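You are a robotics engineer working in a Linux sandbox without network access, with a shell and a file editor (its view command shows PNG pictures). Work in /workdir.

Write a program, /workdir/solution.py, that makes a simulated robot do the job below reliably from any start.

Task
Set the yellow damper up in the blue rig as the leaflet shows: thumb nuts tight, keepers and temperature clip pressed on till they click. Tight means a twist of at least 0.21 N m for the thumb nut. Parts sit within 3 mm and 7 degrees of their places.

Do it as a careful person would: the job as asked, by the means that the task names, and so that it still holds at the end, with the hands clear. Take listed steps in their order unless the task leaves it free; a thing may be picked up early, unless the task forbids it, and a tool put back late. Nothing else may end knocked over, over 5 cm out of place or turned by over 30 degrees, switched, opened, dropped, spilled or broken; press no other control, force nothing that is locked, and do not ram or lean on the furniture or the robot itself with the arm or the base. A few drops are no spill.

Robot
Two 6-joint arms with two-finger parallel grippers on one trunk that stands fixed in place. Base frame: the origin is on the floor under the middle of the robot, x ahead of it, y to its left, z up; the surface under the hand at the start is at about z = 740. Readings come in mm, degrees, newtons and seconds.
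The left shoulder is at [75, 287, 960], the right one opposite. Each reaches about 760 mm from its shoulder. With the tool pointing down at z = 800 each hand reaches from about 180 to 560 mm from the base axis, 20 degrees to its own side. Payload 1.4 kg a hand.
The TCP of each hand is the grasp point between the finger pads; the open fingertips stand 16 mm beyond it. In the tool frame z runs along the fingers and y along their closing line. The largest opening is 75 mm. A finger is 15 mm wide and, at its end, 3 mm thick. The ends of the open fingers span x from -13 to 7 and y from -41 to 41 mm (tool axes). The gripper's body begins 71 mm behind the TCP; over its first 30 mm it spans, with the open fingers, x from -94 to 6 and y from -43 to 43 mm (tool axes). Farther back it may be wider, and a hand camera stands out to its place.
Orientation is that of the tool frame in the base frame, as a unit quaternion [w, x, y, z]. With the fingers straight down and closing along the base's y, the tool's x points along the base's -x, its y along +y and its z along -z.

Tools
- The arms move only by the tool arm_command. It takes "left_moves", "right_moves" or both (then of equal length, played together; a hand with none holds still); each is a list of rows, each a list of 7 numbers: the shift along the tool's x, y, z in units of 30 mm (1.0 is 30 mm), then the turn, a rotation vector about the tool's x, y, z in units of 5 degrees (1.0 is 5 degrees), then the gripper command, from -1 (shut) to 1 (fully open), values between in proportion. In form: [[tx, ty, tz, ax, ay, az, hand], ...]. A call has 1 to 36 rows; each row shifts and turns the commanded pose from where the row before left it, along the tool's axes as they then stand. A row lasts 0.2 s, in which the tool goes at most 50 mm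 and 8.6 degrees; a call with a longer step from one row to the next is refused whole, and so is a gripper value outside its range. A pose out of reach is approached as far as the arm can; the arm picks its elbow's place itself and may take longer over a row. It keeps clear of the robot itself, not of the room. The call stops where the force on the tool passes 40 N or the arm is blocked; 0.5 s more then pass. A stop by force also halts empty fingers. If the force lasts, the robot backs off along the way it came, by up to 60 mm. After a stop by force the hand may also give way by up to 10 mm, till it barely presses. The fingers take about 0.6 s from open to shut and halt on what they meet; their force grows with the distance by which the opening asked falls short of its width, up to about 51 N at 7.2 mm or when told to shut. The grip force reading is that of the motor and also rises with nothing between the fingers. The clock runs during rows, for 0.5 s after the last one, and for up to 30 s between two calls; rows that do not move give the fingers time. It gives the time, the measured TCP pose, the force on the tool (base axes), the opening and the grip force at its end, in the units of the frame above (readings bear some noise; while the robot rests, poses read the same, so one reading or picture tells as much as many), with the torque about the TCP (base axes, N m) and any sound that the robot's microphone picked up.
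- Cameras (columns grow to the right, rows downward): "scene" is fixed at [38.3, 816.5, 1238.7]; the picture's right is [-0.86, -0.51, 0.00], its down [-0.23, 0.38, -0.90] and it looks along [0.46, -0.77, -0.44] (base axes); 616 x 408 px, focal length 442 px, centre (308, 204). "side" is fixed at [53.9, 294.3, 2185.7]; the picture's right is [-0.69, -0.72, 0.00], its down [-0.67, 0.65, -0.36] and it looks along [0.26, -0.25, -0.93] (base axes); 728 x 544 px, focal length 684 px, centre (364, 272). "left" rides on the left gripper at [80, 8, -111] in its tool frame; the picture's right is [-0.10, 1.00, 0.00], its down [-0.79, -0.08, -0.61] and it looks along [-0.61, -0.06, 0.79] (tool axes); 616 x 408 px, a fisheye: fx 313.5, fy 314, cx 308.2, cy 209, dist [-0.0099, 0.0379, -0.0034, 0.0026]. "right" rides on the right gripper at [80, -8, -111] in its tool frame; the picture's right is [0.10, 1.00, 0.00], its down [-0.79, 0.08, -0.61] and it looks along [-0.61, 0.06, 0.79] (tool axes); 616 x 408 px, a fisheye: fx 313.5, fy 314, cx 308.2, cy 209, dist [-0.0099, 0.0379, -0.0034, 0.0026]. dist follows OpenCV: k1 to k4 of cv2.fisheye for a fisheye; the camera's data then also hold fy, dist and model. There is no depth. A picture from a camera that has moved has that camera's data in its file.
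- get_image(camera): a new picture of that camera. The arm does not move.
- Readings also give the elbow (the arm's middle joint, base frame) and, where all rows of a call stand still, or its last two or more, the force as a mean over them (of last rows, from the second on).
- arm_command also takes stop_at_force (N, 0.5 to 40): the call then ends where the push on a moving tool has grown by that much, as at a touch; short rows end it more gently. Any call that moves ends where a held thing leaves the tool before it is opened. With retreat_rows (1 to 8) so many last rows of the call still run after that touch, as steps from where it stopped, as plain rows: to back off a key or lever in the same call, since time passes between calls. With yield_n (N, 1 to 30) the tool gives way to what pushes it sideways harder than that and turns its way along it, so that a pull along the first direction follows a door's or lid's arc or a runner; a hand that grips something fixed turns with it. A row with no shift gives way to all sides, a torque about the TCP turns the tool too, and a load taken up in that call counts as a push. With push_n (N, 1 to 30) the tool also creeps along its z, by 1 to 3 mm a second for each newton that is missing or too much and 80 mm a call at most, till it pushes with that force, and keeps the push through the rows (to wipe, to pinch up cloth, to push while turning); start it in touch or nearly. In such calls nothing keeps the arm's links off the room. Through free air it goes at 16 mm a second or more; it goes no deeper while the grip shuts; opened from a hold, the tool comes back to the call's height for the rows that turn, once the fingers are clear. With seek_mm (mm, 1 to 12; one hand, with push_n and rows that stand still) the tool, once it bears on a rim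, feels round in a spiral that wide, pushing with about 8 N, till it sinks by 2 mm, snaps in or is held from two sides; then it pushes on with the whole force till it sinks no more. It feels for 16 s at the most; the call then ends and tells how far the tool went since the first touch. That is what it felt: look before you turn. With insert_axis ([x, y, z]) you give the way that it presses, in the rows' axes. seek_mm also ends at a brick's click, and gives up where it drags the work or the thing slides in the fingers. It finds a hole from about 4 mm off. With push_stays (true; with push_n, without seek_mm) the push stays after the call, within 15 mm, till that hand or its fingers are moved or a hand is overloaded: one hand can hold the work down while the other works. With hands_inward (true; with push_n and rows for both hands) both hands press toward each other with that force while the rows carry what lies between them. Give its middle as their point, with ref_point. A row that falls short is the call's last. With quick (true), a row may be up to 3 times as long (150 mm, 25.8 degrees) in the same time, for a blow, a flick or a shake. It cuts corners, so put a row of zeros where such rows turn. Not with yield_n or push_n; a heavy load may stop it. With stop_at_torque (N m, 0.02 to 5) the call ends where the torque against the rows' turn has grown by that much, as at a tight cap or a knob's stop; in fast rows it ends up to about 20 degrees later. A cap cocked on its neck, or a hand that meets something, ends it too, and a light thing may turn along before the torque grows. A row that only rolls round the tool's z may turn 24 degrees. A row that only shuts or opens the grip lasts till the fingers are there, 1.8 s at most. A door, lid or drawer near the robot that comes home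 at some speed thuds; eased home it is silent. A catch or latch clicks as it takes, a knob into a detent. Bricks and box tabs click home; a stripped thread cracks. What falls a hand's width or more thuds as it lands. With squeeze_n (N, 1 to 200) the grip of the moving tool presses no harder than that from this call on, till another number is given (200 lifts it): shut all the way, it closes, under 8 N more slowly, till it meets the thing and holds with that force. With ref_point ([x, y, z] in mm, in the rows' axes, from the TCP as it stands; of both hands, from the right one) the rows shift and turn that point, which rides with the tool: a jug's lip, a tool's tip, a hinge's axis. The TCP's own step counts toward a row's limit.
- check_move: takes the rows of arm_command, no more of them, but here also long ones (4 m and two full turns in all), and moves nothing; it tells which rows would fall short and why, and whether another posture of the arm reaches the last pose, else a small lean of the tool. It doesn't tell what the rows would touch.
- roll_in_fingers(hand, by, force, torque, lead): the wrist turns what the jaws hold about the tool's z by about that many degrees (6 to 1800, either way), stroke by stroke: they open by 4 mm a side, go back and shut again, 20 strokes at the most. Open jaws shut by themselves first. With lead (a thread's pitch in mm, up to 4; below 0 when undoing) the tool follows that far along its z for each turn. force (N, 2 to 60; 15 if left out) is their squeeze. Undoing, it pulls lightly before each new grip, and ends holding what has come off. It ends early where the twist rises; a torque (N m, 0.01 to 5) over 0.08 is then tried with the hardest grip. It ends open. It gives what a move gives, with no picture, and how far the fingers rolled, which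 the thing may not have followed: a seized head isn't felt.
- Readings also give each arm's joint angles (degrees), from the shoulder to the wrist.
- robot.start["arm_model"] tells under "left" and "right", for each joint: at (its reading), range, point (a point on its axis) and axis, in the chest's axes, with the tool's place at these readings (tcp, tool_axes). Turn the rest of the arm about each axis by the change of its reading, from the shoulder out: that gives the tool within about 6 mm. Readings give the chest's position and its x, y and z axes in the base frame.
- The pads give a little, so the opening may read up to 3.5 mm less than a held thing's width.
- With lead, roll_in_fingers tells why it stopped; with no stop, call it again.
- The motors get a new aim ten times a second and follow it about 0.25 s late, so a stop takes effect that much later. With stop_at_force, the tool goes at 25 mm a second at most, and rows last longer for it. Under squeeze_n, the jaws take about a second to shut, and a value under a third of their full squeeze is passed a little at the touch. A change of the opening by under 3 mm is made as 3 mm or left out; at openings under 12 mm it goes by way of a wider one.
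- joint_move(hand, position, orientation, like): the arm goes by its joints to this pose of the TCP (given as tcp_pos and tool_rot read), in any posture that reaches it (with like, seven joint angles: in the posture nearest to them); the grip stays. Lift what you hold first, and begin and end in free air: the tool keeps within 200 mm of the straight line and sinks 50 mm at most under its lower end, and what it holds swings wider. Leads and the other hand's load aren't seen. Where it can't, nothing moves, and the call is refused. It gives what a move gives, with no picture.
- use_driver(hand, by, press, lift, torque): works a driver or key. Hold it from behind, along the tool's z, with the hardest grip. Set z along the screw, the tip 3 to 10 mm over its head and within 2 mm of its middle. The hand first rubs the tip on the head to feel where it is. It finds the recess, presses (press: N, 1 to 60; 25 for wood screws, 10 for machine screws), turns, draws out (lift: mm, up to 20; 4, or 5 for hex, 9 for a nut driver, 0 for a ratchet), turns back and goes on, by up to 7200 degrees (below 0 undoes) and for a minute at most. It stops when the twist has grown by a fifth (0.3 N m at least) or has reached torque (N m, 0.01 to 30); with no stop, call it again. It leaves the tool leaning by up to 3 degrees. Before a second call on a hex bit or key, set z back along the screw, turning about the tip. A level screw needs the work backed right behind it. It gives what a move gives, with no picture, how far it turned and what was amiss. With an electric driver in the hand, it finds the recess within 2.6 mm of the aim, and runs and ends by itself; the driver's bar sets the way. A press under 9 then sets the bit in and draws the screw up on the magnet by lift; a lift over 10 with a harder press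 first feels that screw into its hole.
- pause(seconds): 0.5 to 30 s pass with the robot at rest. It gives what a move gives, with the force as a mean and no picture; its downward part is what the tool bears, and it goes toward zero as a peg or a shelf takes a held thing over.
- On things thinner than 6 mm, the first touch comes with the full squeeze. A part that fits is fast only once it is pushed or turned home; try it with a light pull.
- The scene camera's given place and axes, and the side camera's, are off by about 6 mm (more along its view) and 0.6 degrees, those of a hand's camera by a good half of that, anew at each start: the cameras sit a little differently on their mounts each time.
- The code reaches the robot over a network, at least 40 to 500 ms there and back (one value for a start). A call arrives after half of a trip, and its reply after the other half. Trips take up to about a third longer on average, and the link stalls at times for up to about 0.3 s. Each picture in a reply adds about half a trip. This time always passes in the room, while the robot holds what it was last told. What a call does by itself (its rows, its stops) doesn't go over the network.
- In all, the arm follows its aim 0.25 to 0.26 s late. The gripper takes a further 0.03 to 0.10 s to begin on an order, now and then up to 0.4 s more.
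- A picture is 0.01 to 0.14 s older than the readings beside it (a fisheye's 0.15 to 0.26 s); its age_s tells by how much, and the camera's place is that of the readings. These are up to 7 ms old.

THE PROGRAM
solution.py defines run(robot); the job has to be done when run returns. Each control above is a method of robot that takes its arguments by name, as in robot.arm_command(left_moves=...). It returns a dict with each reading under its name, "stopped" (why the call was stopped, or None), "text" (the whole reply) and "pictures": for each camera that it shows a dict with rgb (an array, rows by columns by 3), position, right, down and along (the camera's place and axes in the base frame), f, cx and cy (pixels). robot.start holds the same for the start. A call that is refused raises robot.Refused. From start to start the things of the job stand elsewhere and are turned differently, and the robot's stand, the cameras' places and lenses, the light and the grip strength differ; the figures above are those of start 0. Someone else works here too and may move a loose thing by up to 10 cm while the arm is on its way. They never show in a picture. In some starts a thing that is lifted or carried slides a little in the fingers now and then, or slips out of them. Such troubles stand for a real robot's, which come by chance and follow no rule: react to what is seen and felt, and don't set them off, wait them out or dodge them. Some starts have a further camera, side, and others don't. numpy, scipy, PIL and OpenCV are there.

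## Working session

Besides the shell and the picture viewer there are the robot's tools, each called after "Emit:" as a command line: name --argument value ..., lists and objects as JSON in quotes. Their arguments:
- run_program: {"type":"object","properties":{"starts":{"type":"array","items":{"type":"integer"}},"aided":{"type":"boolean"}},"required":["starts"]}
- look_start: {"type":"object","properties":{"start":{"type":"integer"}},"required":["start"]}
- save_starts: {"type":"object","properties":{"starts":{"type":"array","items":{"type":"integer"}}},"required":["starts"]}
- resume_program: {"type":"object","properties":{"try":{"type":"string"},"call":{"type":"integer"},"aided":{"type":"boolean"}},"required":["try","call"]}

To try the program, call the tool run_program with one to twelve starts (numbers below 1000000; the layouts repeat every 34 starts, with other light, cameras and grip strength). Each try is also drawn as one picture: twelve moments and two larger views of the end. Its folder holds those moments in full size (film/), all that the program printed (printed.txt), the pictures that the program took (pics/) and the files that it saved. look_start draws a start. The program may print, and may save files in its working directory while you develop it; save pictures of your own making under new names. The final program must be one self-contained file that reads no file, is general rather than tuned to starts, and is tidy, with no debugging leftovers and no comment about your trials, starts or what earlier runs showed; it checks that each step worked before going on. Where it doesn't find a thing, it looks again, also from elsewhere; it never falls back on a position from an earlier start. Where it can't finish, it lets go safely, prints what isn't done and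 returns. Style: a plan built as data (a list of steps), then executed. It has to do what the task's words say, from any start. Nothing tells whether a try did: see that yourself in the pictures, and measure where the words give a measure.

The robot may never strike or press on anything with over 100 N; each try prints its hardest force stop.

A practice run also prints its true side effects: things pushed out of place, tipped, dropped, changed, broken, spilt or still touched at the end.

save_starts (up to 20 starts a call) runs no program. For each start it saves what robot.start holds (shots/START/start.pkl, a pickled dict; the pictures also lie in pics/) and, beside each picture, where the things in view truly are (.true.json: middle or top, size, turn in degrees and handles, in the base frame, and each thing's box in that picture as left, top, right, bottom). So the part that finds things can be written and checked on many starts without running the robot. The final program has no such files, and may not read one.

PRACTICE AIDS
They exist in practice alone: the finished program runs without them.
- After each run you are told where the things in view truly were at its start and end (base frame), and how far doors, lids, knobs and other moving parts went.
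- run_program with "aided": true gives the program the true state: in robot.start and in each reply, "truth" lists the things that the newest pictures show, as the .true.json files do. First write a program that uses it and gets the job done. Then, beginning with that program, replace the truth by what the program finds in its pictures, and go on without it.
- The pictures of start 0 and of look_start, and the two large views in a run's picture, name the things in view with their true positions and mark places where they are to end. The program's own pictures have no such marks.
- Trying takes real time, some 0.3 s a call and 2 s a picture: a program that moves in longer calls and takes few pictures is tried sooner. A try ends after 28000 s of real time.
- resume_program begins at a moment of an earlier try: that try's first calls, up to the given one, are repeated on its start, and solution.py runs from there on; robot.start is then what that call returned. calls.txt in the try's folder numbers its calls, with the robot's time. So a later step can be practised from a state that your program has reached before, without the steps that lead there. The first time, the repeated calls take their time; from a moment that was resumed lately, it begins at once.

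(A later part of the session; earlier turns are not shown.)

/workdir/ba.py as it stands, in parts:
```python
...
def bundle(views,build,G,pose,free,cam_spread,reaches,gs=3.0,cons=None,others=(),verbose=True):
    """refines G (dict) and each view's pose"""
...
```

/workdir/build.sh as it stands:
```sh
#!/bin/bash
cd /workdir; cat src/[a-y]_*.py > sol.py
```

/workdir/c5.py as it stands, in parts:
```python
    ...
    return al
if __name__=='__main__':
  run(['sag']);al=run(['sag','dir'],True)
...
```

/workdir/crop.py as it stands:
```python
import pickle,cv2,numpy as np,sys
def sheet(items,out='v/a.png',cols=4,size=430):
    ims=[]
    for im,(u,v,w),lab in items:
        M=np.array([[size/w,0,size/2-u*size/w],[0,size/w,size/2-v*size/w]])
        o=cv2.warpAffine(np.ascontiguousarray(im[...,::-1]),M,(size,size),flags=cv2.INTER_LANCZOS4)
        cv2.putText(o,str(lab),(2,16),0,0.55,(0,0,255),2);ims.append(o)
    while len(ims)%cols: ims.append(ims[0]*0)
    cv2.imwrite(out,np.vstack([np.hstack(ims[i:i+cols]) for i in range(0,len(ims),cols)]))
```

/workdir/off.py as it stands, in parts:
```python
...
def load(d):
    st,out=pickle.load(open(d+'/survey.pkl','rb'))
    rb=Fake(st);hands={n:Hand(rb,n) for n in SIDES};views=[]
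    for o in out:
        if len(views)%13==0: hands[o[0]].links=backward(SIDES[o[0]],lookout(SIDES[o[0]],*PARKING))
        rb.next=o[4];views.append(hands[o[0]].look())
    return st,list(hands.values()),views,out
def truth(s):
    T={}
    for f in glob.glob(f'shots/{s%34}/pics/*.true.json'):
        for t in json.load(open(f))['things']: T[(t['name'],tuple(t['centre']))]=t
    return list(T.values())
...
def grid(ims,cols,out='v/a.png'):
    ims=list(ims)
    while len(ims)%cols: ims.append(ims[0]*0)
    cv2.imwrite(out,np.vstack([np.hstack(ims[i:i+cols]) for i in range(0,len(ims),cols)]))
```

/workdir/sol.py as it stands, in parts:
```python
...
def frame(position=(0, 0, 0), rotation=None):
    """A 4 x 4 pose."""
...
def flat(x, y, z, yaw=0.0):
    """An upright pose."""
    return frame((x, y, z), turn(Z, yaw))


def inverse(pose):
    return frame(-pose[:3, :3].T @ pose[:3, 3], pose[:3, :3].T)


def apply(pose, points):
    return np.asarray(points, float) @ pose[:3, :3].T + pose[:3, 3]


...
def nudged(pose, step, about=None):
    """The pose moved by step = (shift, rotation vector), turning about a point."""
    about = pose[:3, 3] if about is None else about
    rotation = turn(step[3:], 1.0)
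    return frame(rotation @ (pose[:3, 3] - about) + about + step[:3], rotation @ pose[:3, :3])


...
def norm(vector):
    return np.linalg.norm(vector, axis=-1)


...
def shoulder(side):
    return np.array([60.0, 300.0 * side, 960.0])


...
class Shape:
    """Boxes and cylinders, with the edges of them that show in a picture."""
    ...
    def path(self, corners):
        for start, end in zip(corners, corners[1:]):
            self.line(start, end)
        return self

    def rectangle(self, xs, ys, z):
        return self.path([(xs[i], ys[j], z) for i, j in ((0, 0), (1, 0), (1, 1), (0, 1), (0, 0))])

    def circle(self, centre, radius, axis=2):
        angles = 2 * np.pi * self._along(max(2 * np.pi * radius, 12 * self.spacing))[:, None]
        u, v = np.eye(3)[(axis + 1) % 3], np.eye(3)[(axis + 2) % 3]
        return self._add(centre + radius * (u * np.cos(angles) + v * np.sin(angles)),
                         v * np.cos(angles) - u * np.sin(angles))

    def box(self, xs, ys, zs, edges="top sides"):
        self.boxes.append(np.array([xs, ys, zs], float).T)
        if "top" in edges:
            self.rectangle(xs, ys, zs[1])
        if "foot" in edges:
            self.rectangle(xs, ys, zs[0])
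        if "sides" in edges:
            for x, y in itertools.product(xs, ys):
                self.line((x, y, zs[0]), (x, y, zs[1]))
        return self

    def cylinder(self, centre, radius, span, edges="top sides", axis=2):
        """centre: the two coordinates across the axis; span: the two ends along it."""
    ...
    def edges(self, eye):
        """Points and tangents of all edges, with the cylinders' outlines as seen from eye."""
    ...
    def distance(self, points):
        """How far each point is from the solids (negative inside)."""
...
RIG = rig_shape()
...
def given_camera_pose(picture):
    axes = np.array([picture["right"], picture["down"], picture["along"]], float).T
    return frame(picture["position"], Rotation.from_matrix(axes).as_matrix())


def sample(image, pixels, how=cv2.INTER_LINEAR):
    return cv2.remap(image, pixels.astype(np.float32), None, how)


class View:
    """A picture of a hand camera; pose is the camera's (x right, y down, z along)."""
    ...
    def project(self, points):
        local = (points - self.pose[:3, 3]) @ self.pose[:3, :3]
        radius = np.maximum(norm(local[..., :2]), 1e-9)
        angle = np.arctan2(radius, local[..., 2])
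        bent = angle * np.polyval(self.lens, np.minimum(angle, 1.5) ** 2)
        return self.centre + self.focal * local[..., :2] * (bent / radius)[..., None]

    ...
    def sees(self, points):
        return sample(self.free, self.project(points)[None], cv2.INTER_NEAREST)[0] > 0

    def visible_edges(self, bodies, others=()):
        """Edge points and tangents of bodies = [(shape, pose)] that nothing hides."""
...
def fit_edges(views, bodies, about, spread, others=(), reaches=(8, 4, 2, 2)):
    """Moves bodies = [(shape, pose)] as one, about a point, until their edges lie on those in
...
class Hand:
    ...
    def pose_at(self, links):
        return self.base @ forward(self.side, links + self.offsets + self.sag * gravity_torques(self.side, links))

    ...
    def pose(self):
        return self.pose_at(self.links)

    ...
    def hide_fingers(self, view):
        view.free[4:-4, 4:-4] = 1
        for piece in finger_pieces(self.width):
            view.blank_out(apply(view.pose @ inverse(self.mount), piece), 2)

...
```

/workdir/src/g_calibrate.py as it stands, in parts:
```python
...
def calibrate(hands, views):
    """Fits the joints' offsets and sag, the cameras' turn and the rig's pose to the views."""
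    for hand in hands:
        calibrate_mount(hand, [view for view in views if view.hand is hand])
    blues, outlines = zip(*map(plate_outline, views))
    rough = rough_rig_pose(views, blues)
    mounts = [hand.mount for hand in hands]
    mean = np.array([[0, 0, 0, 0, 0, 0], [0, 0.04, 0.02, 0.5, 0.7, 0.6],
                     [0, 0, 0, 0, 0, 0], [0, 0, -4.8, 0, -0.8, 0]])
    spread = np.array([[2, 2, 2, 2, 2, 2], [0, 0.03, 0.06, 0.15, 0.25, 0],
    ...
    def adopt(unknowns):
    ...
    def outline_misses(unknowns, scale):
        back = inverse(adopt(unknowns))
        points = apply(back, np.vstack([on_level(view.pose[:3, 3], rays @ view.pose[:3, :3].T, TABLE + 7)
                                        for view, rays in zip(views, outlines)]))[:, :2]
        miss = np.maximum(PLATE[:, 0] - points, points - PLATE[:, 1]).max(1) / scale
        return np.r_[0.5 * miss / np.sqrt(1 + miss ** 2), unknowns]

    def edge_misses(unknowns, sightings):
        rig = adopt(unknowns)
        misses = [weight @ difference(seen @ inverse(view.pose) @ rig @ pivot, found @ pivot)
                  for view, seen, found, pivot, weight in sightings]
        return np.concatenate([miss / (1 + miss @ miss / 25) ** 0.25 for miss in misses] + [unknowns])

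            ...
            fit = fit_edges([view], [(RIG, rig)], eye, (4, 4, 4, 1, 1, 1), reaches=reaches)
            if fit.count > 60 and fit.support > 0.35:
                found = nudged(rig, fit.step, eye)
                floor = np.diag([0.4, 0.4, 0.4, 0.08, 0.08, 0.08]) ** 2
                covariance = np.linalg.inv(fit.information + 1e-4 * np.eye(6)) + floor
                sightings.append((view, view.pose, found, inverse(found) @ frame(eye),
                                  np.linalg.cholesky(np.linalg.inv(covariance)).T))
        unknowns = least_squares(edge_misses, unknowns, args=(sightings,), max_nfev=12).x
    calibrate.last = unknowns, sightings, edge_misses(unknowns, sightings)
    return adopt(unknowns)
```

View /workdir/v/a.png

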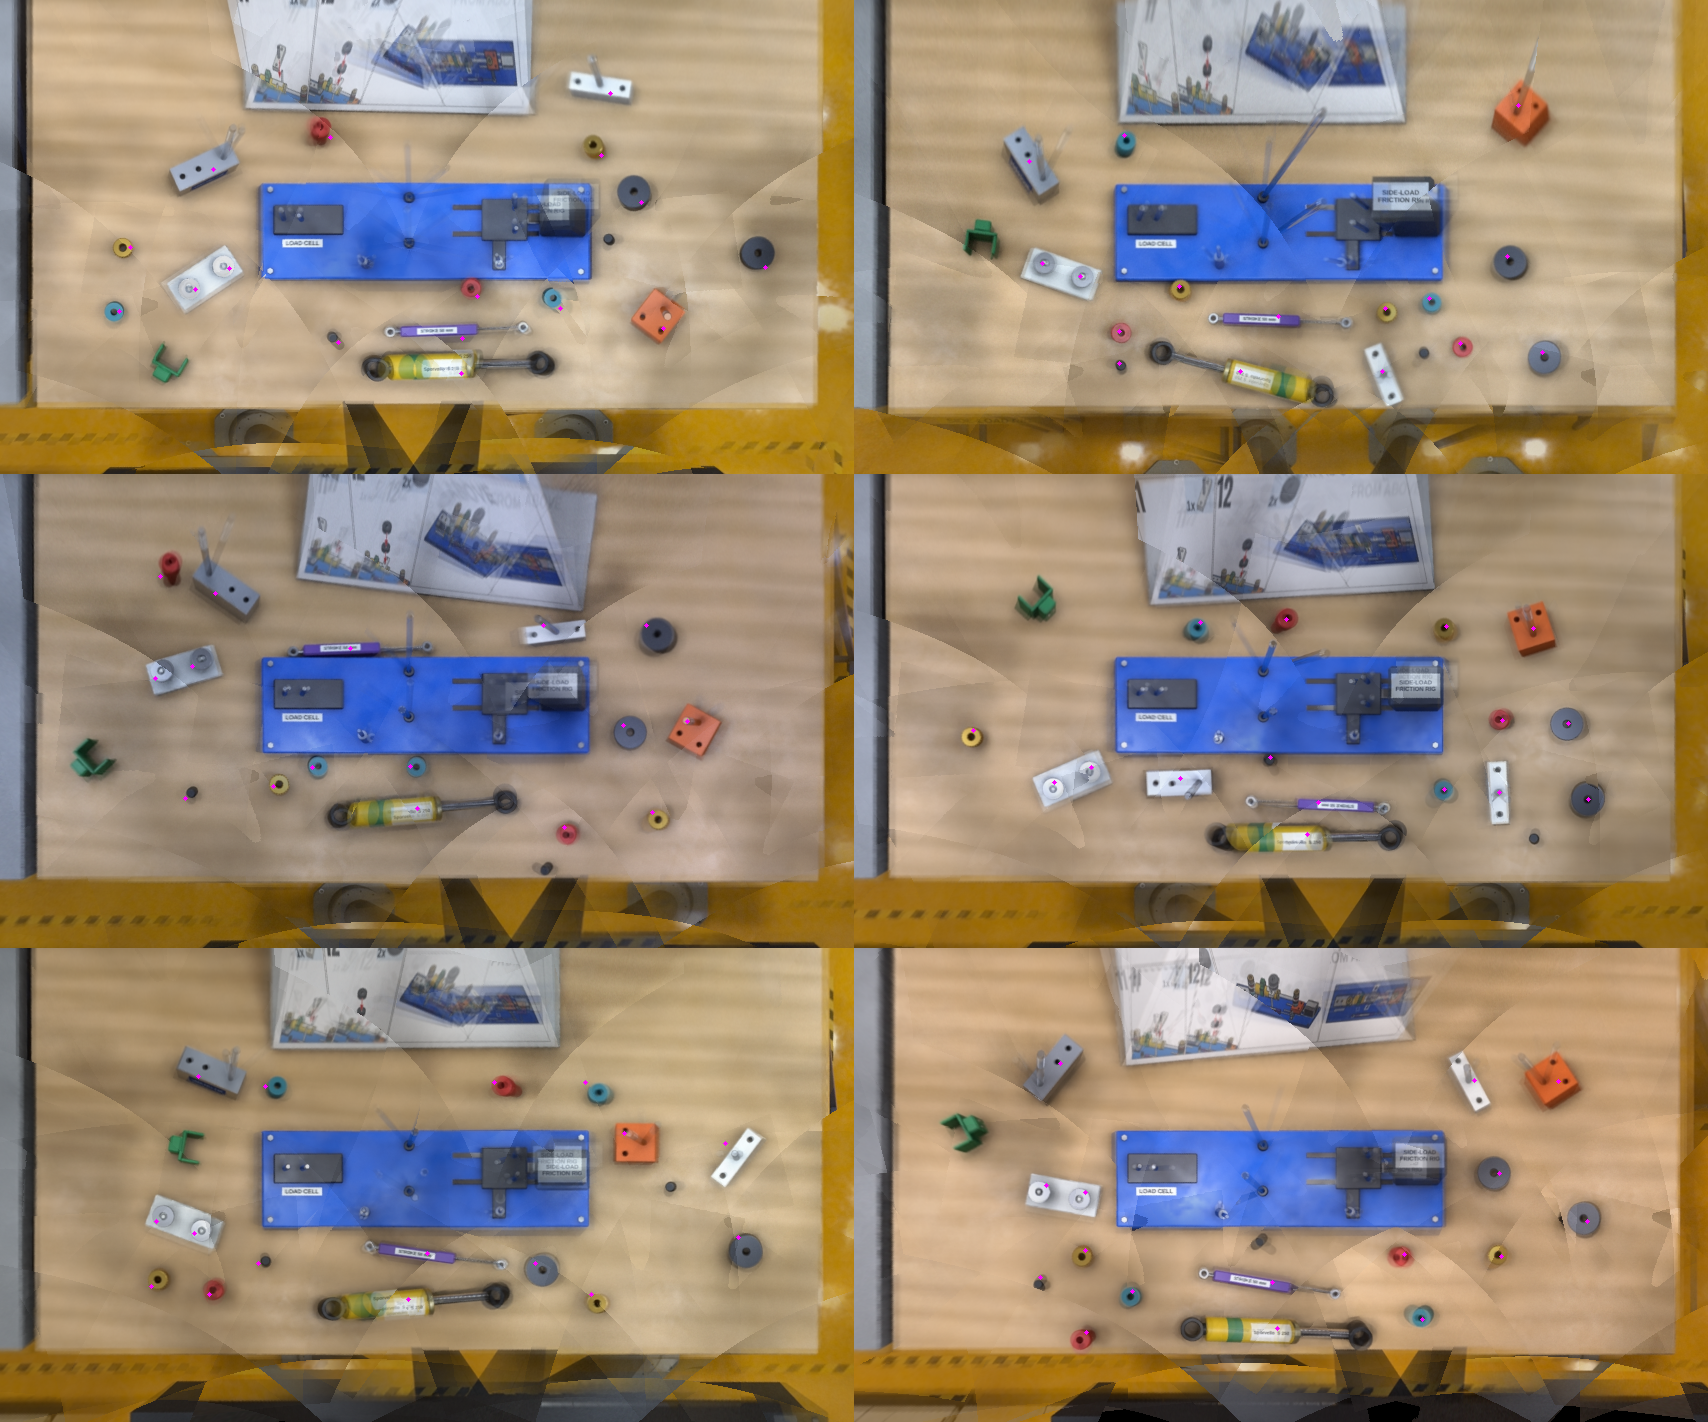

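```bash
cd /workdir
cat > t0.py <<'E'
from off import *
from crop import sheet
L=pickle.load(open('runs/006_start0/log.pkl','rb'))
it=[]
def add(i,P,w):
    c=L[i];v=View(c,given_camera_pose(c));u=v.project(np.array([P],float))[0];it.append((c['rgb'],(u[0],u[1],w),i))
for i in (77,78,79): add(i,(300,-68-125,760),150)
for i in (80,81,82): add(i,(296,-68+90,760),220)
for i in (83,84): add(i,(353,-67-100,750),110)
for i in (86,87): add(i,(347,-67+90,750),130)
for i in (40,41): add(i,(339,119,750),90)
sheet(it,cols=4,size=460)
E
python t0.py
```

```text
(no output)
```

View /workdir/v/a.png

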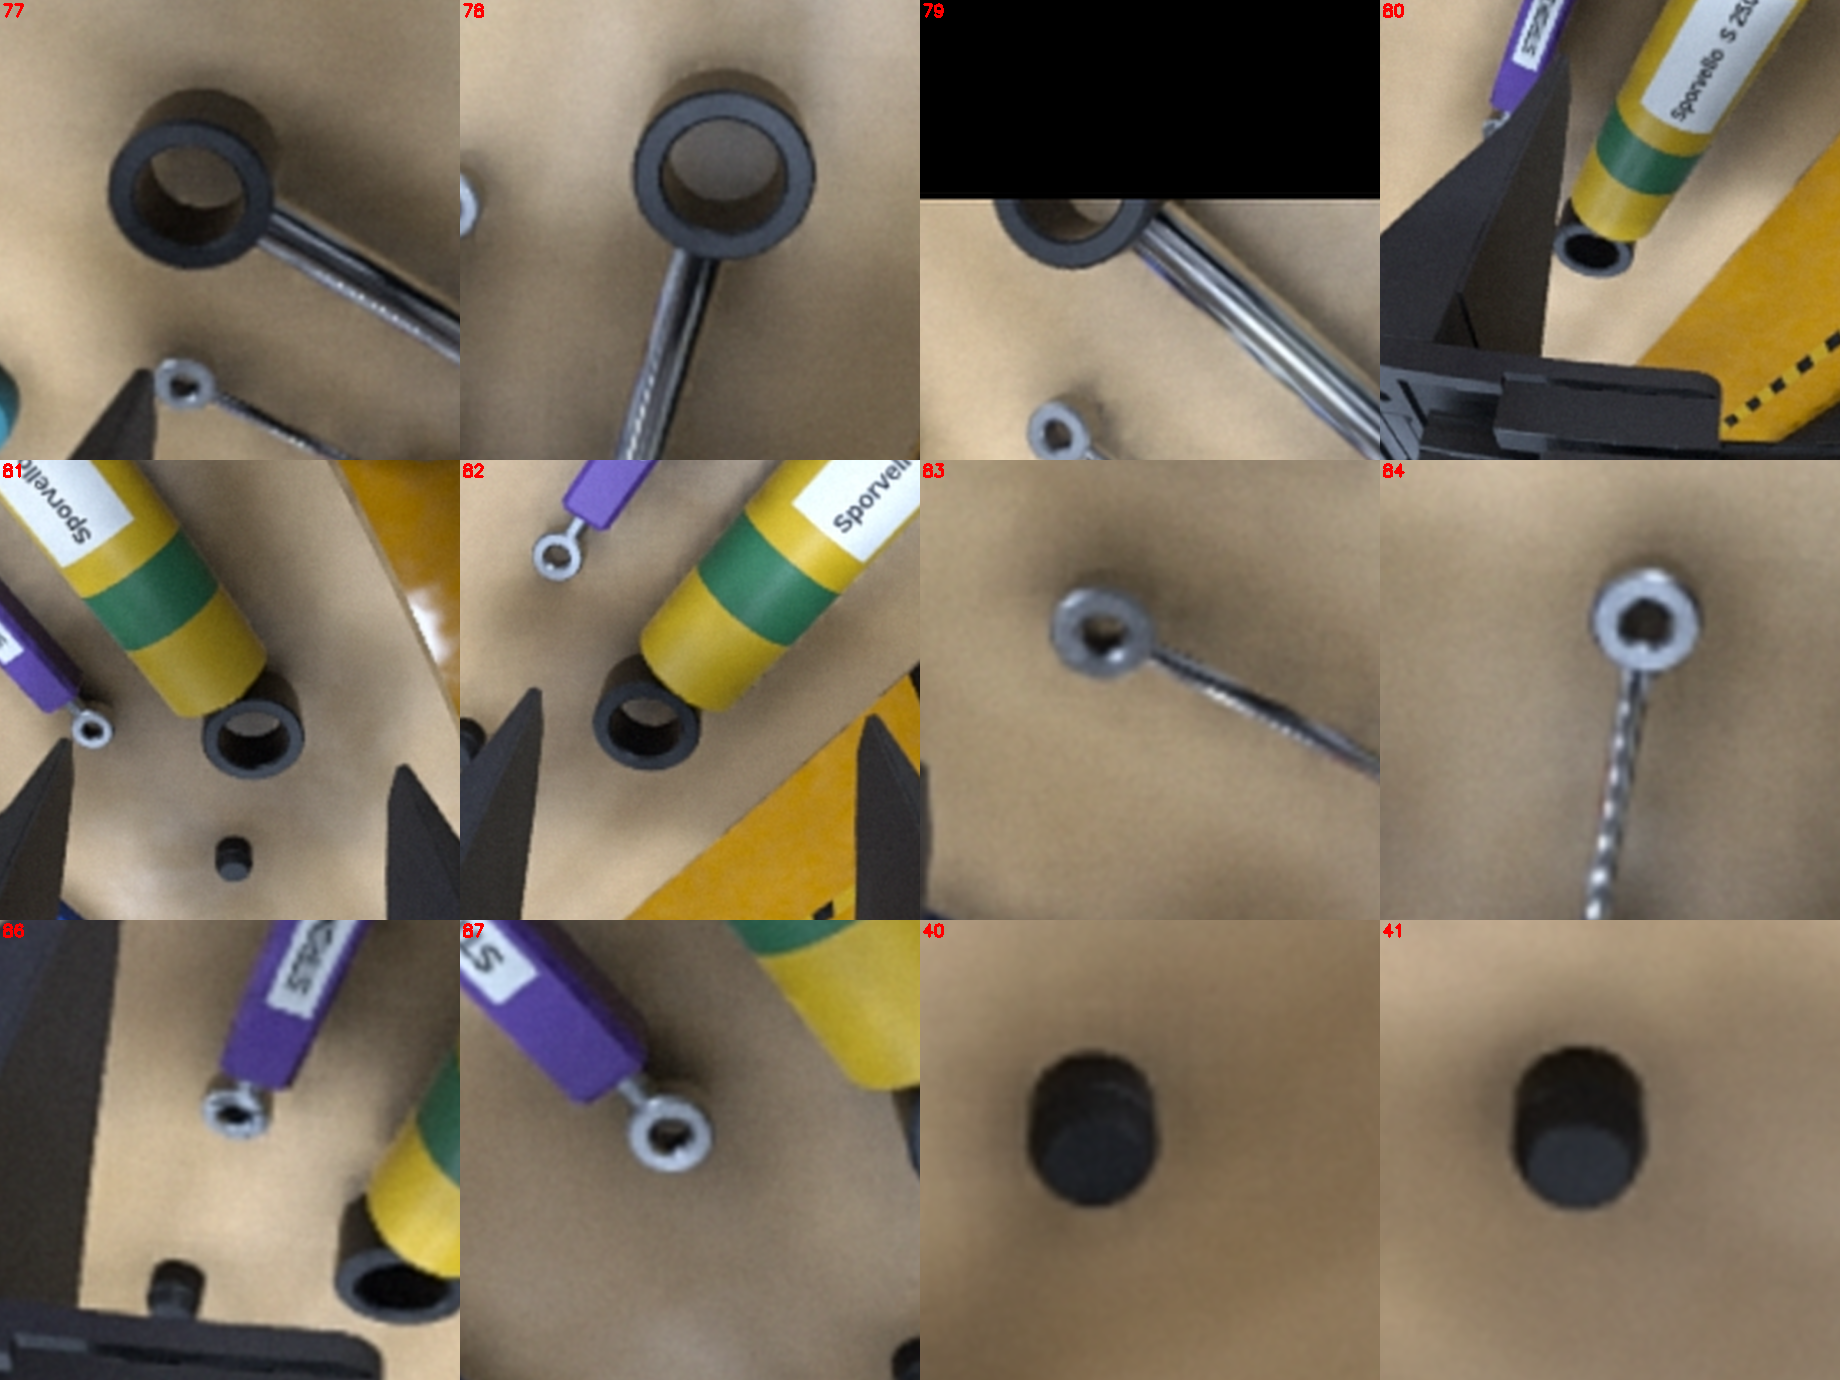

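```bash
cd /workdir; python - <<'E'
s=open('src/g_calibrate.py').read()
s=s.replace('''    calibrate.last = unknowns, sightings, edge_misses(unknowns, sightings)
    return adopt(unknowns)
''','''    back = inverse(adopt(unknowns))
    for hand in hands:
        hand.base = back @ hand.base
    for view in views:
        view.pose = back @ view.pose
    return len(sightings)
''').replace('''"""Fits the joints' offsets and sag, the cameras' turn and the rig's pose to the views."""''','''"""Fits the arms' errors to views of the rig, and makes the rig's frame the world's.
    Returns how many views showed the rig clearly."""''')
open('src/g_calibrate.py','w').write(s)
E
./build.sh; cat >> off.py <<'E'
KIND={'load cell':'load cell','crosshead block':'crosshead','test damper':'damper','eye spacer':'spacer','eye bush':'bush','eye washer':'washer','load weight':'weight','stroke sensor':'sensor','load saddle':'saddle','thumb nut':'nut','sensor keeper':'keeper'}
ORIGIN={'load cell':(0,-35,0),'crosshead':(0,9,0)}
def loadcal(d):
    import os
    st,hands,views,out=load(d);f=d+'/cal2.pkl'
    if not os.path.exists(f):
        calibrate(hands,views);pickle.dump([(h.base,h.offsets,h.sag,h.mount) for h in hands],open(f,'wb'))
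    for h,c in zip(hands,pickle.load(open(f,'rb'))): h.base,h.offsets,h.sag,h.mount=c
    for v in views: v.pose=v.hand.pose_at(v.links)@v.hand.mount;v.hand.hide_fingers(v)
    return hands,views
def true_poses(s,origin):
    out=[]
    for t in truth(s):
        k=KIND[t['name']];c=t['centre']
        out.append((k,flat(c[0]-origin[0],c[1]-origin[1],t['foot_top_z'][0]-740,t['yaw']+90)@frame(ORIGIN.get(k,(0,0,0)))))
    return out
def origin_of(s,hands,views):
    import os
    O=pickle.load(open('v/origins.pkl','rb')) if os.path.exists('v/origins.pkl') else {}
    if s%34 in O: return O[s%34]
    o=-np.mean([h.base[:2,3] for h in hands],0)
    o=-np.mean([apply(h.base,shoulder(h.side))[:2]-shoulder(h.side)[:2] for h in hands],0)
    S=Shape(1.5).cylinder((0,0),25,(0,14),'top foot sides').circle((0,0,14),5)
    S2=Shape(1.5).cylinder((0,0),15,(0,12),'top foot sides').circle((0,0,12),5)
    for it in range(2):
        e=[]
        for k,p in true_poses(s,o):
            if k in('weight','spacer'):
                vs=sorted([v for v in views if v.sees(p[None,:3,3])[0]],key=lambda v:norm(v.pose[:3,3]-p[:3,3]))[:4]
                f=fit_edges(vs,[(S if k=='weight' else S2,p)],p[:3,3],(8,8,0,0,0,0),reaches=(14,8,4,2));e.append(f.step[:2])
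        o=o-np.median(e,0)
    print('origin',s,o,'scatter',np.array(e).ravel())
    O[s%34]=o;pickle.dump(O,open('v/origins.pkl','wb'));return o
def best_views(views,P,n=4):
    return sorted([v for v in views if v.sees(P).mean()>.8],key=lambda v:norm(v.pose[:3,3]-P.mean(0)))[:n]
E
cat > col.py <<'E'
from off import *
ring=lambda r,z:np.array([(r*np.cos(a),r*np.sin(a),z) for a in np.arange(8)*np.pi/4])
PTS={'spacer':ring(10,12),'bush':ring(10,27),'washer':ring(11,3),'nut':ring(10,16),'keeper':ring(3,15),'weight':ring(16,14),
 'saddle':np.array([(x,y,8) for x in(-22,22) for y in (-7,7)]),'load cell':np.array([(x,y,22) for x in(-11,11) for y in (25,55,75)]),
 'crosshead':np.array([(x,y,22) for x in(-18,18) for y in (-10,10)]),'damper':np.array([(0,y,35) for y in (90,95,100)]),'sensor':np.array([(0,y,16) for y in (-10,-5,70,75)])}
D={k:[] for k in PTS};D['wood']=[]
for d in sorted(glob.glob('runs/008*')):
    s=int(d.split('start')[1]);hands,views=loadcal(d);o=origin_of(s,hands,views)
    g=np.mgrid[-270:170:20,-580:580:20,0:1].reshape(3,-1).T.astype(float)
    g=g[RIG.distance(g)>20]
    for h in hands:
        W=[]
        for v in views:
            if v.hand is h:
                k=v.sees(g)&(norm(g-v.pose[:3,3])<450);W.append(sample(v.rgb,v.project(g[k])[None])[0])
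        h.wood=np.median(np.vstack(W),0);print(h.wood,np.array([np.median(w[:,1]) for w in W]).round(),end=' ')
        D['wood']+=list(np.vstack(W)[::20]/h.wood)
    print()
    for k,p in true_poses(s,o):
        P=apply(p,PTS[k])
        for v in best_views(views,P,5):
            D[k].append(np.median(sample(v.rgb,v.project(P)[None])[0],0)/v.hand.wood)
for k,c in D.items():
    c=np.array(c)*[200,170,135];f=np.c_[np.log(c.mean(1)/168),(c[:,0]-c[:,1])/c.mean(1),((c[:,0]+c[:,1])/2-c[:,2])/c.mean(1)]
    print('%-10s'%k,len(c),*[np.percentile(f[:,i],[3,20,50,80,97]) for i in range(3)])
E
OMP_NUM_THREADS=1 python col.py
```

```text
origin 0 [515.56 -21.96] scatter [-0.03 -0.21  0.41 -0.58  0.81  0.18 -1.37  0.35]
[193. 169. 139.] [163. 178. 165. 164. 170. 177. 148. 175. 174. 163. 165. 193. 175.] [192. 173. 145.] [169. 188. 176. 173. 170. 176. 166. 165. 171. 174. 180. 185. 176.] 
origin 12 [615.02  78.16] scatter [-1.27  1.36 -0.1   0.22  0.09 -0.23  0.25 -0.56]
[183. 162. 132.] [168. 154. 162. 150. 150. 153. 152. 174. 180. 158. 160. 174. 169.] [192. 172. 142.] [182. 174. 176. 159. 178. 191. 157. 171. 184. 170. 159. 177. 162.] 
origin 19 [514.97 128.15] scatter [ 0.13  0.58 -0.14 -1.35  0.26 -0.17 -0.52  0.18]
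[154. 138. 118.] [156. 139. 139. 135. 131. 122. 137. 142. 131. 136. 131. 138. 149.] [172. 149. 131.] [164. 168. 150. 135. 140. 156. 144. 152. 152. 147. 152. 158. 139.] 
origin 22 [515.31  78.25] scatter [-0.38  0.69  0.52  0.04  0.13 -0.04 -0.13 -0.2 ]
[178. 154. 128.] [170. 151. 138. 150. 128. 142. 152. 157. 159. 147. 154. 167. 170.] [160. 140. 116.] [147. 148. 138. 137. 120. 140. 120. 138. 151. 154. 140. 143. 137.] 
origin 27 [465.52  77.94] scatter [-0.3   0.6  -0.39 -0.28  0.82 -0.03  0.29  0.02]
[163. 139. 106.] [152. 142. 128. 143. 150. 124. 140. 132. 138. 144. 136. 132. 153.] [190. 168. 131.] [184. 155. 164. 156. 158. 183. 167. 178. 171. 172. 155. 188. 160.] 
origin 3 [465.04 178.11] scatter [-0.21  0.31  0.42 -0.46  0.22 -0.3  -0.6   0.4 ]
[198. 165. 129.] [179. 162. 177. 148. 178. 157. 159. 166. 164. 168. 161. 162. 169.] [198. 161. 123.] [166. 156. 157. 151. 160. 162. 145. 167. 177. 165. 158. 174. 161.] 
spacer     59 [-0.48 -0.4  -0.28 -0.18 -0.05] [-0.59 -0.56 -0.51 -0.36 -0.24] [-0.5  -0.46 -0.42 -0.29 -0.16]
bush       60 [-0.64 -0.44 -0.3  -0.18 -0.05] [0.54 0.74 0.93 1.13 1.23] [0.26 0.36 0.47 0.58 0.63]
washer     58 [-0.28 -0.09  0.1   0.34  0.51] [-0.04 -0.03 -0.02  0.01  0.09] [-0.12 -0.1  -0.08  0.01  0.13]
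nut        60 [-0.85 -0.58 -0.3  -0.    0.35] [0.05 0.19 0.24 0.27 0.31] [0.31 0.56 0.66 0.71 0.77]
keeper     30 [-1.33 -0.94 -0.76 -0.54  0.01] [-0.05 -0.03 -0.02  0.01  0.16] [-0.14 -0.12 -0.1  -0.06  0.22]
weight     60 [-0.97 -0.78 -0.6  -0.36 -0.12] [-0.06 -0.05 -0.04 -0.02  0.03] [-0.18 -0.17 -0.15 -0.13 -0.05]
saddle     30 [0.19 0.31 0.37 0.42 0.47] [-0.03 -0.02 -0.01 -0.    0.03] [-0.05 -0.04 -0.02  0.01  0.03]
load cell  29 [-0.16 -0.05  0.02  0.09  0.47] [-0.06 -0.04 -0.04 -0.02  0.07] [-0.15 -0.14 -0.11 -0.06  0.09]
crosshead  29 [-0.5  -0.3  -0.24 -0.13  0.03] [0.55 0.73 0.81 0.88 0.94] [0.45 0.66 0.77 0.84 0.92]
damper     30 [-0.27 -0.06  0.02  0.08  0.14] [0.16 0.19 0.21 0.24 0.27] [0.64 0.69 0.83 0.97 1.12]
sensor     30 [-0.43 -0.28 -0.22 -0.13 -0.07] [0.13 0.15 0.17 0.21 0.23] [-0.67 -0.65 -0.57 -0.51 -0.43]
wood       1499 [-0.74 -0.15  0.    0.09  0.21] [-0.03  0.16  0.18  0.19  0.24] [-0.1   0.26  0.3   0.33  0.43]
```

```bash
cd /workdir; cat > p1.py <<'E'
from off import *
from ba import bundle
def ringpart(g): return Shape(1.2).cylinder((0,0),g['r'],(0,g['h']),'top foot sides').circle((0,0,g['h']),g['ri'])
def bush(g): return Shape(1.2).cylinder((0,0),g['r'],(g['h0'],g['h']),'top foot').circle((0,0,g['h']),g['ri']).cylinder((0,0),g['rb'],(0,g['h0']),'foot sides')
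def keeper(g): return Shape(1).cylinder((0,0),g['r'],(0,g['h0']),'foot sides').cylinder((0,0),g['rt'],(g['h0'],g['h']),'top')
def pin(s,g,z): return s.cylinder((0,0),g['pr'],(z,g['pz']),'top sides')
def cell(g):
    s=Shape(1.5).box((-g['w'],g['w']),(g['y0'],g['y1']),(0,g['h']),'top foot sides')
    for y in (g['a'],g['b']): s.circle((0,y,g['h']),g['ri'])
    return pin(s,g,g['h'])
def cross(g):
    s=Shape(1.5).box((-g['w'],g['w']),(g['y0'],g['y1']),(0,g['h']),'top foot sides')
    for x in (-g['a'],g['a']): s.circle((x,g['b'],g['h']),g['ri'])
    return pin(s,g,g['h'])
def saddle(g):
    s=Shape(1.5).box((-g['w'],g['w']),(-g['d'],g['d']),(0,g['h']),'top foot sides')
    for x in (-g['a'],g['a']): s.circle((x,0,g['h']),g['ri'])
    return pin(s,g,g['h'])
def damper(g):
    s=Shape(1.5)
    for y in (-g['e'],g['e']): s.cylinder((0,y),g['r'],(g['z0'],g['z1']),'top foot sides').circle((0,y,g['z1']),g['ri'])
    s.spacing=2.5
    s.cylinder((0,g['za']),g['R'],(g['y0'],g['y1']),'top foot sides',1).cylinder((0,g['za']),g['rr'],(-108,g['y0']),'sides',1)
    for y in (g['g0'],g['g1']): s.circle((0,y,g['za']),g['R'],1)
    return s
def sensor(g):
    s=Shape(1.2)
    for y in (-g['e'],g['e']): s.cylinder((0,y),g['r'],(g['z0'],g['z1']),'top').circle((0,y,g['z1']),g['ri'])
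    s.spacing=2
    s.box((-g['w'],g['w']),(g['y0'],g['y1']),(0,g['h']),'top foot sides').cylinder((0,8),g['rr'],(-92,g['y0']),'',1).rectangle((-g['lw'],g['lw']),(g['l0'],g['l1']),g['h'])
    return s
M={'spacer':(ringpart,dict(r=15,h=12,ri=5.5)),'nut':(ringpart,dict(r=15,h=16,ri=5)),'weight':(ringpart,dict(r=25,h=14,ri=5.5)),'washer':(ringpart,dict(r=16,h=3,ri=5.5)),
'bush':(bush,dict(r=14.5,h=27,h0=23,ri=5.5,rb=11)),'keeper':(keeper,dict(r=8,h0=10,rt=6.5,h=15)),
'load cell':(cell,dict(w=18,y0=-14,y1=84,h=22,a=44,b=70,ri=4.5,pr=5,pz=70)),'crosshead':(cross,dict(w=28,y0=-39,y1=20,h=22,a=17,b=-25,ri=4.5,pr=5,pz=70)),
'saddle':(saddle,dict(w=46,d=13,h=8,a=34,ri=4.5,pr=5,pz=44)),
'damper':(damper,dict(e=125,r=17,ri=11.5,z0=8,z1=28,za=18,R=18,y0=-15,y1=105,rr=6,g0=60,g1=80)),
'sensor':(sensor,dict(e=100,r=8,ri=3.5,z0=4,z1=12,w=8,h=16,y0=-20,y1=85,rr=2.5,lw=4,l0=0,l1=60))}
def collect():
    data={k:[] for k in M}
    for d in sorted(glob.glob('runs/008*')):
        s=int(d.split('start')[1]);hands,views=loadcal(d);o=origin_of(s,hands,views)
        for k,p in true_poses(s,o):
            S=M[k][0](M[k][1]);vs=best_views(views,apply(p,S.points[::5]),4 if k not in('damper','sensor') else 5)
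            f=fit_edges(vs,[(S,p)],p[:3,3],(3,3,0,0,0,1 if k in('load cell','crosshead','saddle','damper','sensor') else 0),reaches=(5,3,2))
            if k in('load cell','crosshead'): print(k,p[:3,:3].T@f.step[:3],f.support)
            p=nudged(p,f.step)
            for v in vs:
                w=copy.copy(v);w.pose=inverse(p)@v.pose;data[k].append(w)
    return data
if __name__=='__main__':
    data=collect();ims=[];R={}
    for k,(b,G) in M.items():
        print(k,end=': ');V=data[k]
        for it in range(3):
            P0=[v.pose for v in V]
            G=bundle(V,b,G,frame(),list(G),[.4,.4,.1,.02,.02,.1],(4,3,2) if it==0 else (2,),gs=3,verbose=it==2)
        R[k]=G
        v=min(V,key=lambda v:norm(v.pose[:3,3]));S=b(G);u=v.project(S.edges(v.pose[:3,3])[0]);c=(u.min(0)+u.max(0))/2;w=np.ptp(u,axis=0).max()*1.2+8;z=460/w
        im=cv2.warpAffine(v.rgb[...,::-1].copy(),np.array([[z,0,230-c[0]*z],[0,z,230-c[1]*z]]),(460,460),flags=cv2.INTER_CUBIC)
        for q in v.project(v.visible_edges([(S,frame())])[0]): cv2.circle(im,tuple(((q-c)*z+230).round().astype(int)),1,(0,255,0),-1)
        ims.append(im)
    grid(ims,4);pickle.dump(R,open('v/parts.pkl','wb'))
E
OMP_NUM_THREADS=1 python p1.py
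```

```text
load cell [ 0.79  2.73 -0.  ] 0.3716796428291574
crosshead [ 0.07 -0.   -0.  ] 0.44485491722695225
load cell [-2.96 -2.13 -0.  ] 0.4087870383342926
crosshead [-0.93  2.59 -0.  ] 0.3510339575184488
load cell [ 2.07  2.81 -0.  ] 0.35177967260472265
crosshead [ 0.92  1.04 -0.  ] 0.2872822080134528
load cell [-0.07 -2.15 -0.  ] 0.3889674886932188
crosshead [-0.49  2.52 -0.  ] 0.4851681021088808
load cell [-2.44  0.64 -0.  ] 0.3487343654158692
crosshead [ 0.02  2.53 -0.  ] 0.3904147600259962
load cell [ 0.2  -0.02 -0.  ] 0.2953036990510209
crosshead [-2.46  1.26 -0.  ] 0.32064223211657195
spacer: support 0.818 r=14.12(0.02) h=11.52(0.06) ri=4.84(0.04)
nut: support 0.532 r=14.53(0.02) h=13.60(0.08) ri=5.29(0.04)
weight: support 0.732 r=24.75(0.02) h=11.77(0.06) ri=5.38(0.04)
washer: support 0.463 r=15.70(0.02) h=0.58(0.07) ri=5.57(0.05)
bush: support 0.723 r=14.42(0.02) h=24.42(0.06) h0=24.08(0.07) ri=4.84(0.04) rb=9.98(0.04)
keeper: support 0.8 r=7.76(0.04) h0=10.00(3.00) rt=6.22(0.04) h=13.84(0.14)
load cell: support 0.546 w=18.02(0.03) y0=-16.39(0.08) y1=81.42(0.09) h=19.23(0.07) a=42.41(0.12) b=68.39(0.12) ri=3.75(0.05) pr=4.39(0.05) pz=68.81(0.17)
crosshead: support 0.696 w=27.89(0.03) y0=-41.65(0.06) y1=17.05(0.06) h=19.04(0.07) a=16.93(0.07) b=-27.77(0.08) ri=3.82(0.05) pr=4.73(0.03) pz=68.49(0.15)
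saddle: support 0.621 w=45.92(0.05) d=13.09(0.03) h=10.51(0.08) a=33.97(0.06) ri=4.14(0.05) pr=4.78(0.04) pz=42.22(0.15)
damper: support 0.656 e=124.89(0.05) r=16.58(0.03) ri=11.31(0.04) z0=7.18(0.12) z1=25.98(0.08) za=16.52(0.09) R=17.55(0.03) y0=-16.97(0.11) y1=105.21(0.11) rr=5.27(0.05) g0=54.37(0.09) g1=75.27(0.09)
sensor: support 0.653 e=100.09(0.05) r=7.26(0.04) ri=3.61(0.05) z0=4.00(3.00) z1=9.57(0.09) w=7.82(0.02) h=13.69(0.09) y0=-21.38(0.24) y1=84.02(0.11) rr=2.50(3.00) lw=4.88(0.03) l0=-0.26(0.14) l1=60.27(0.14)
```

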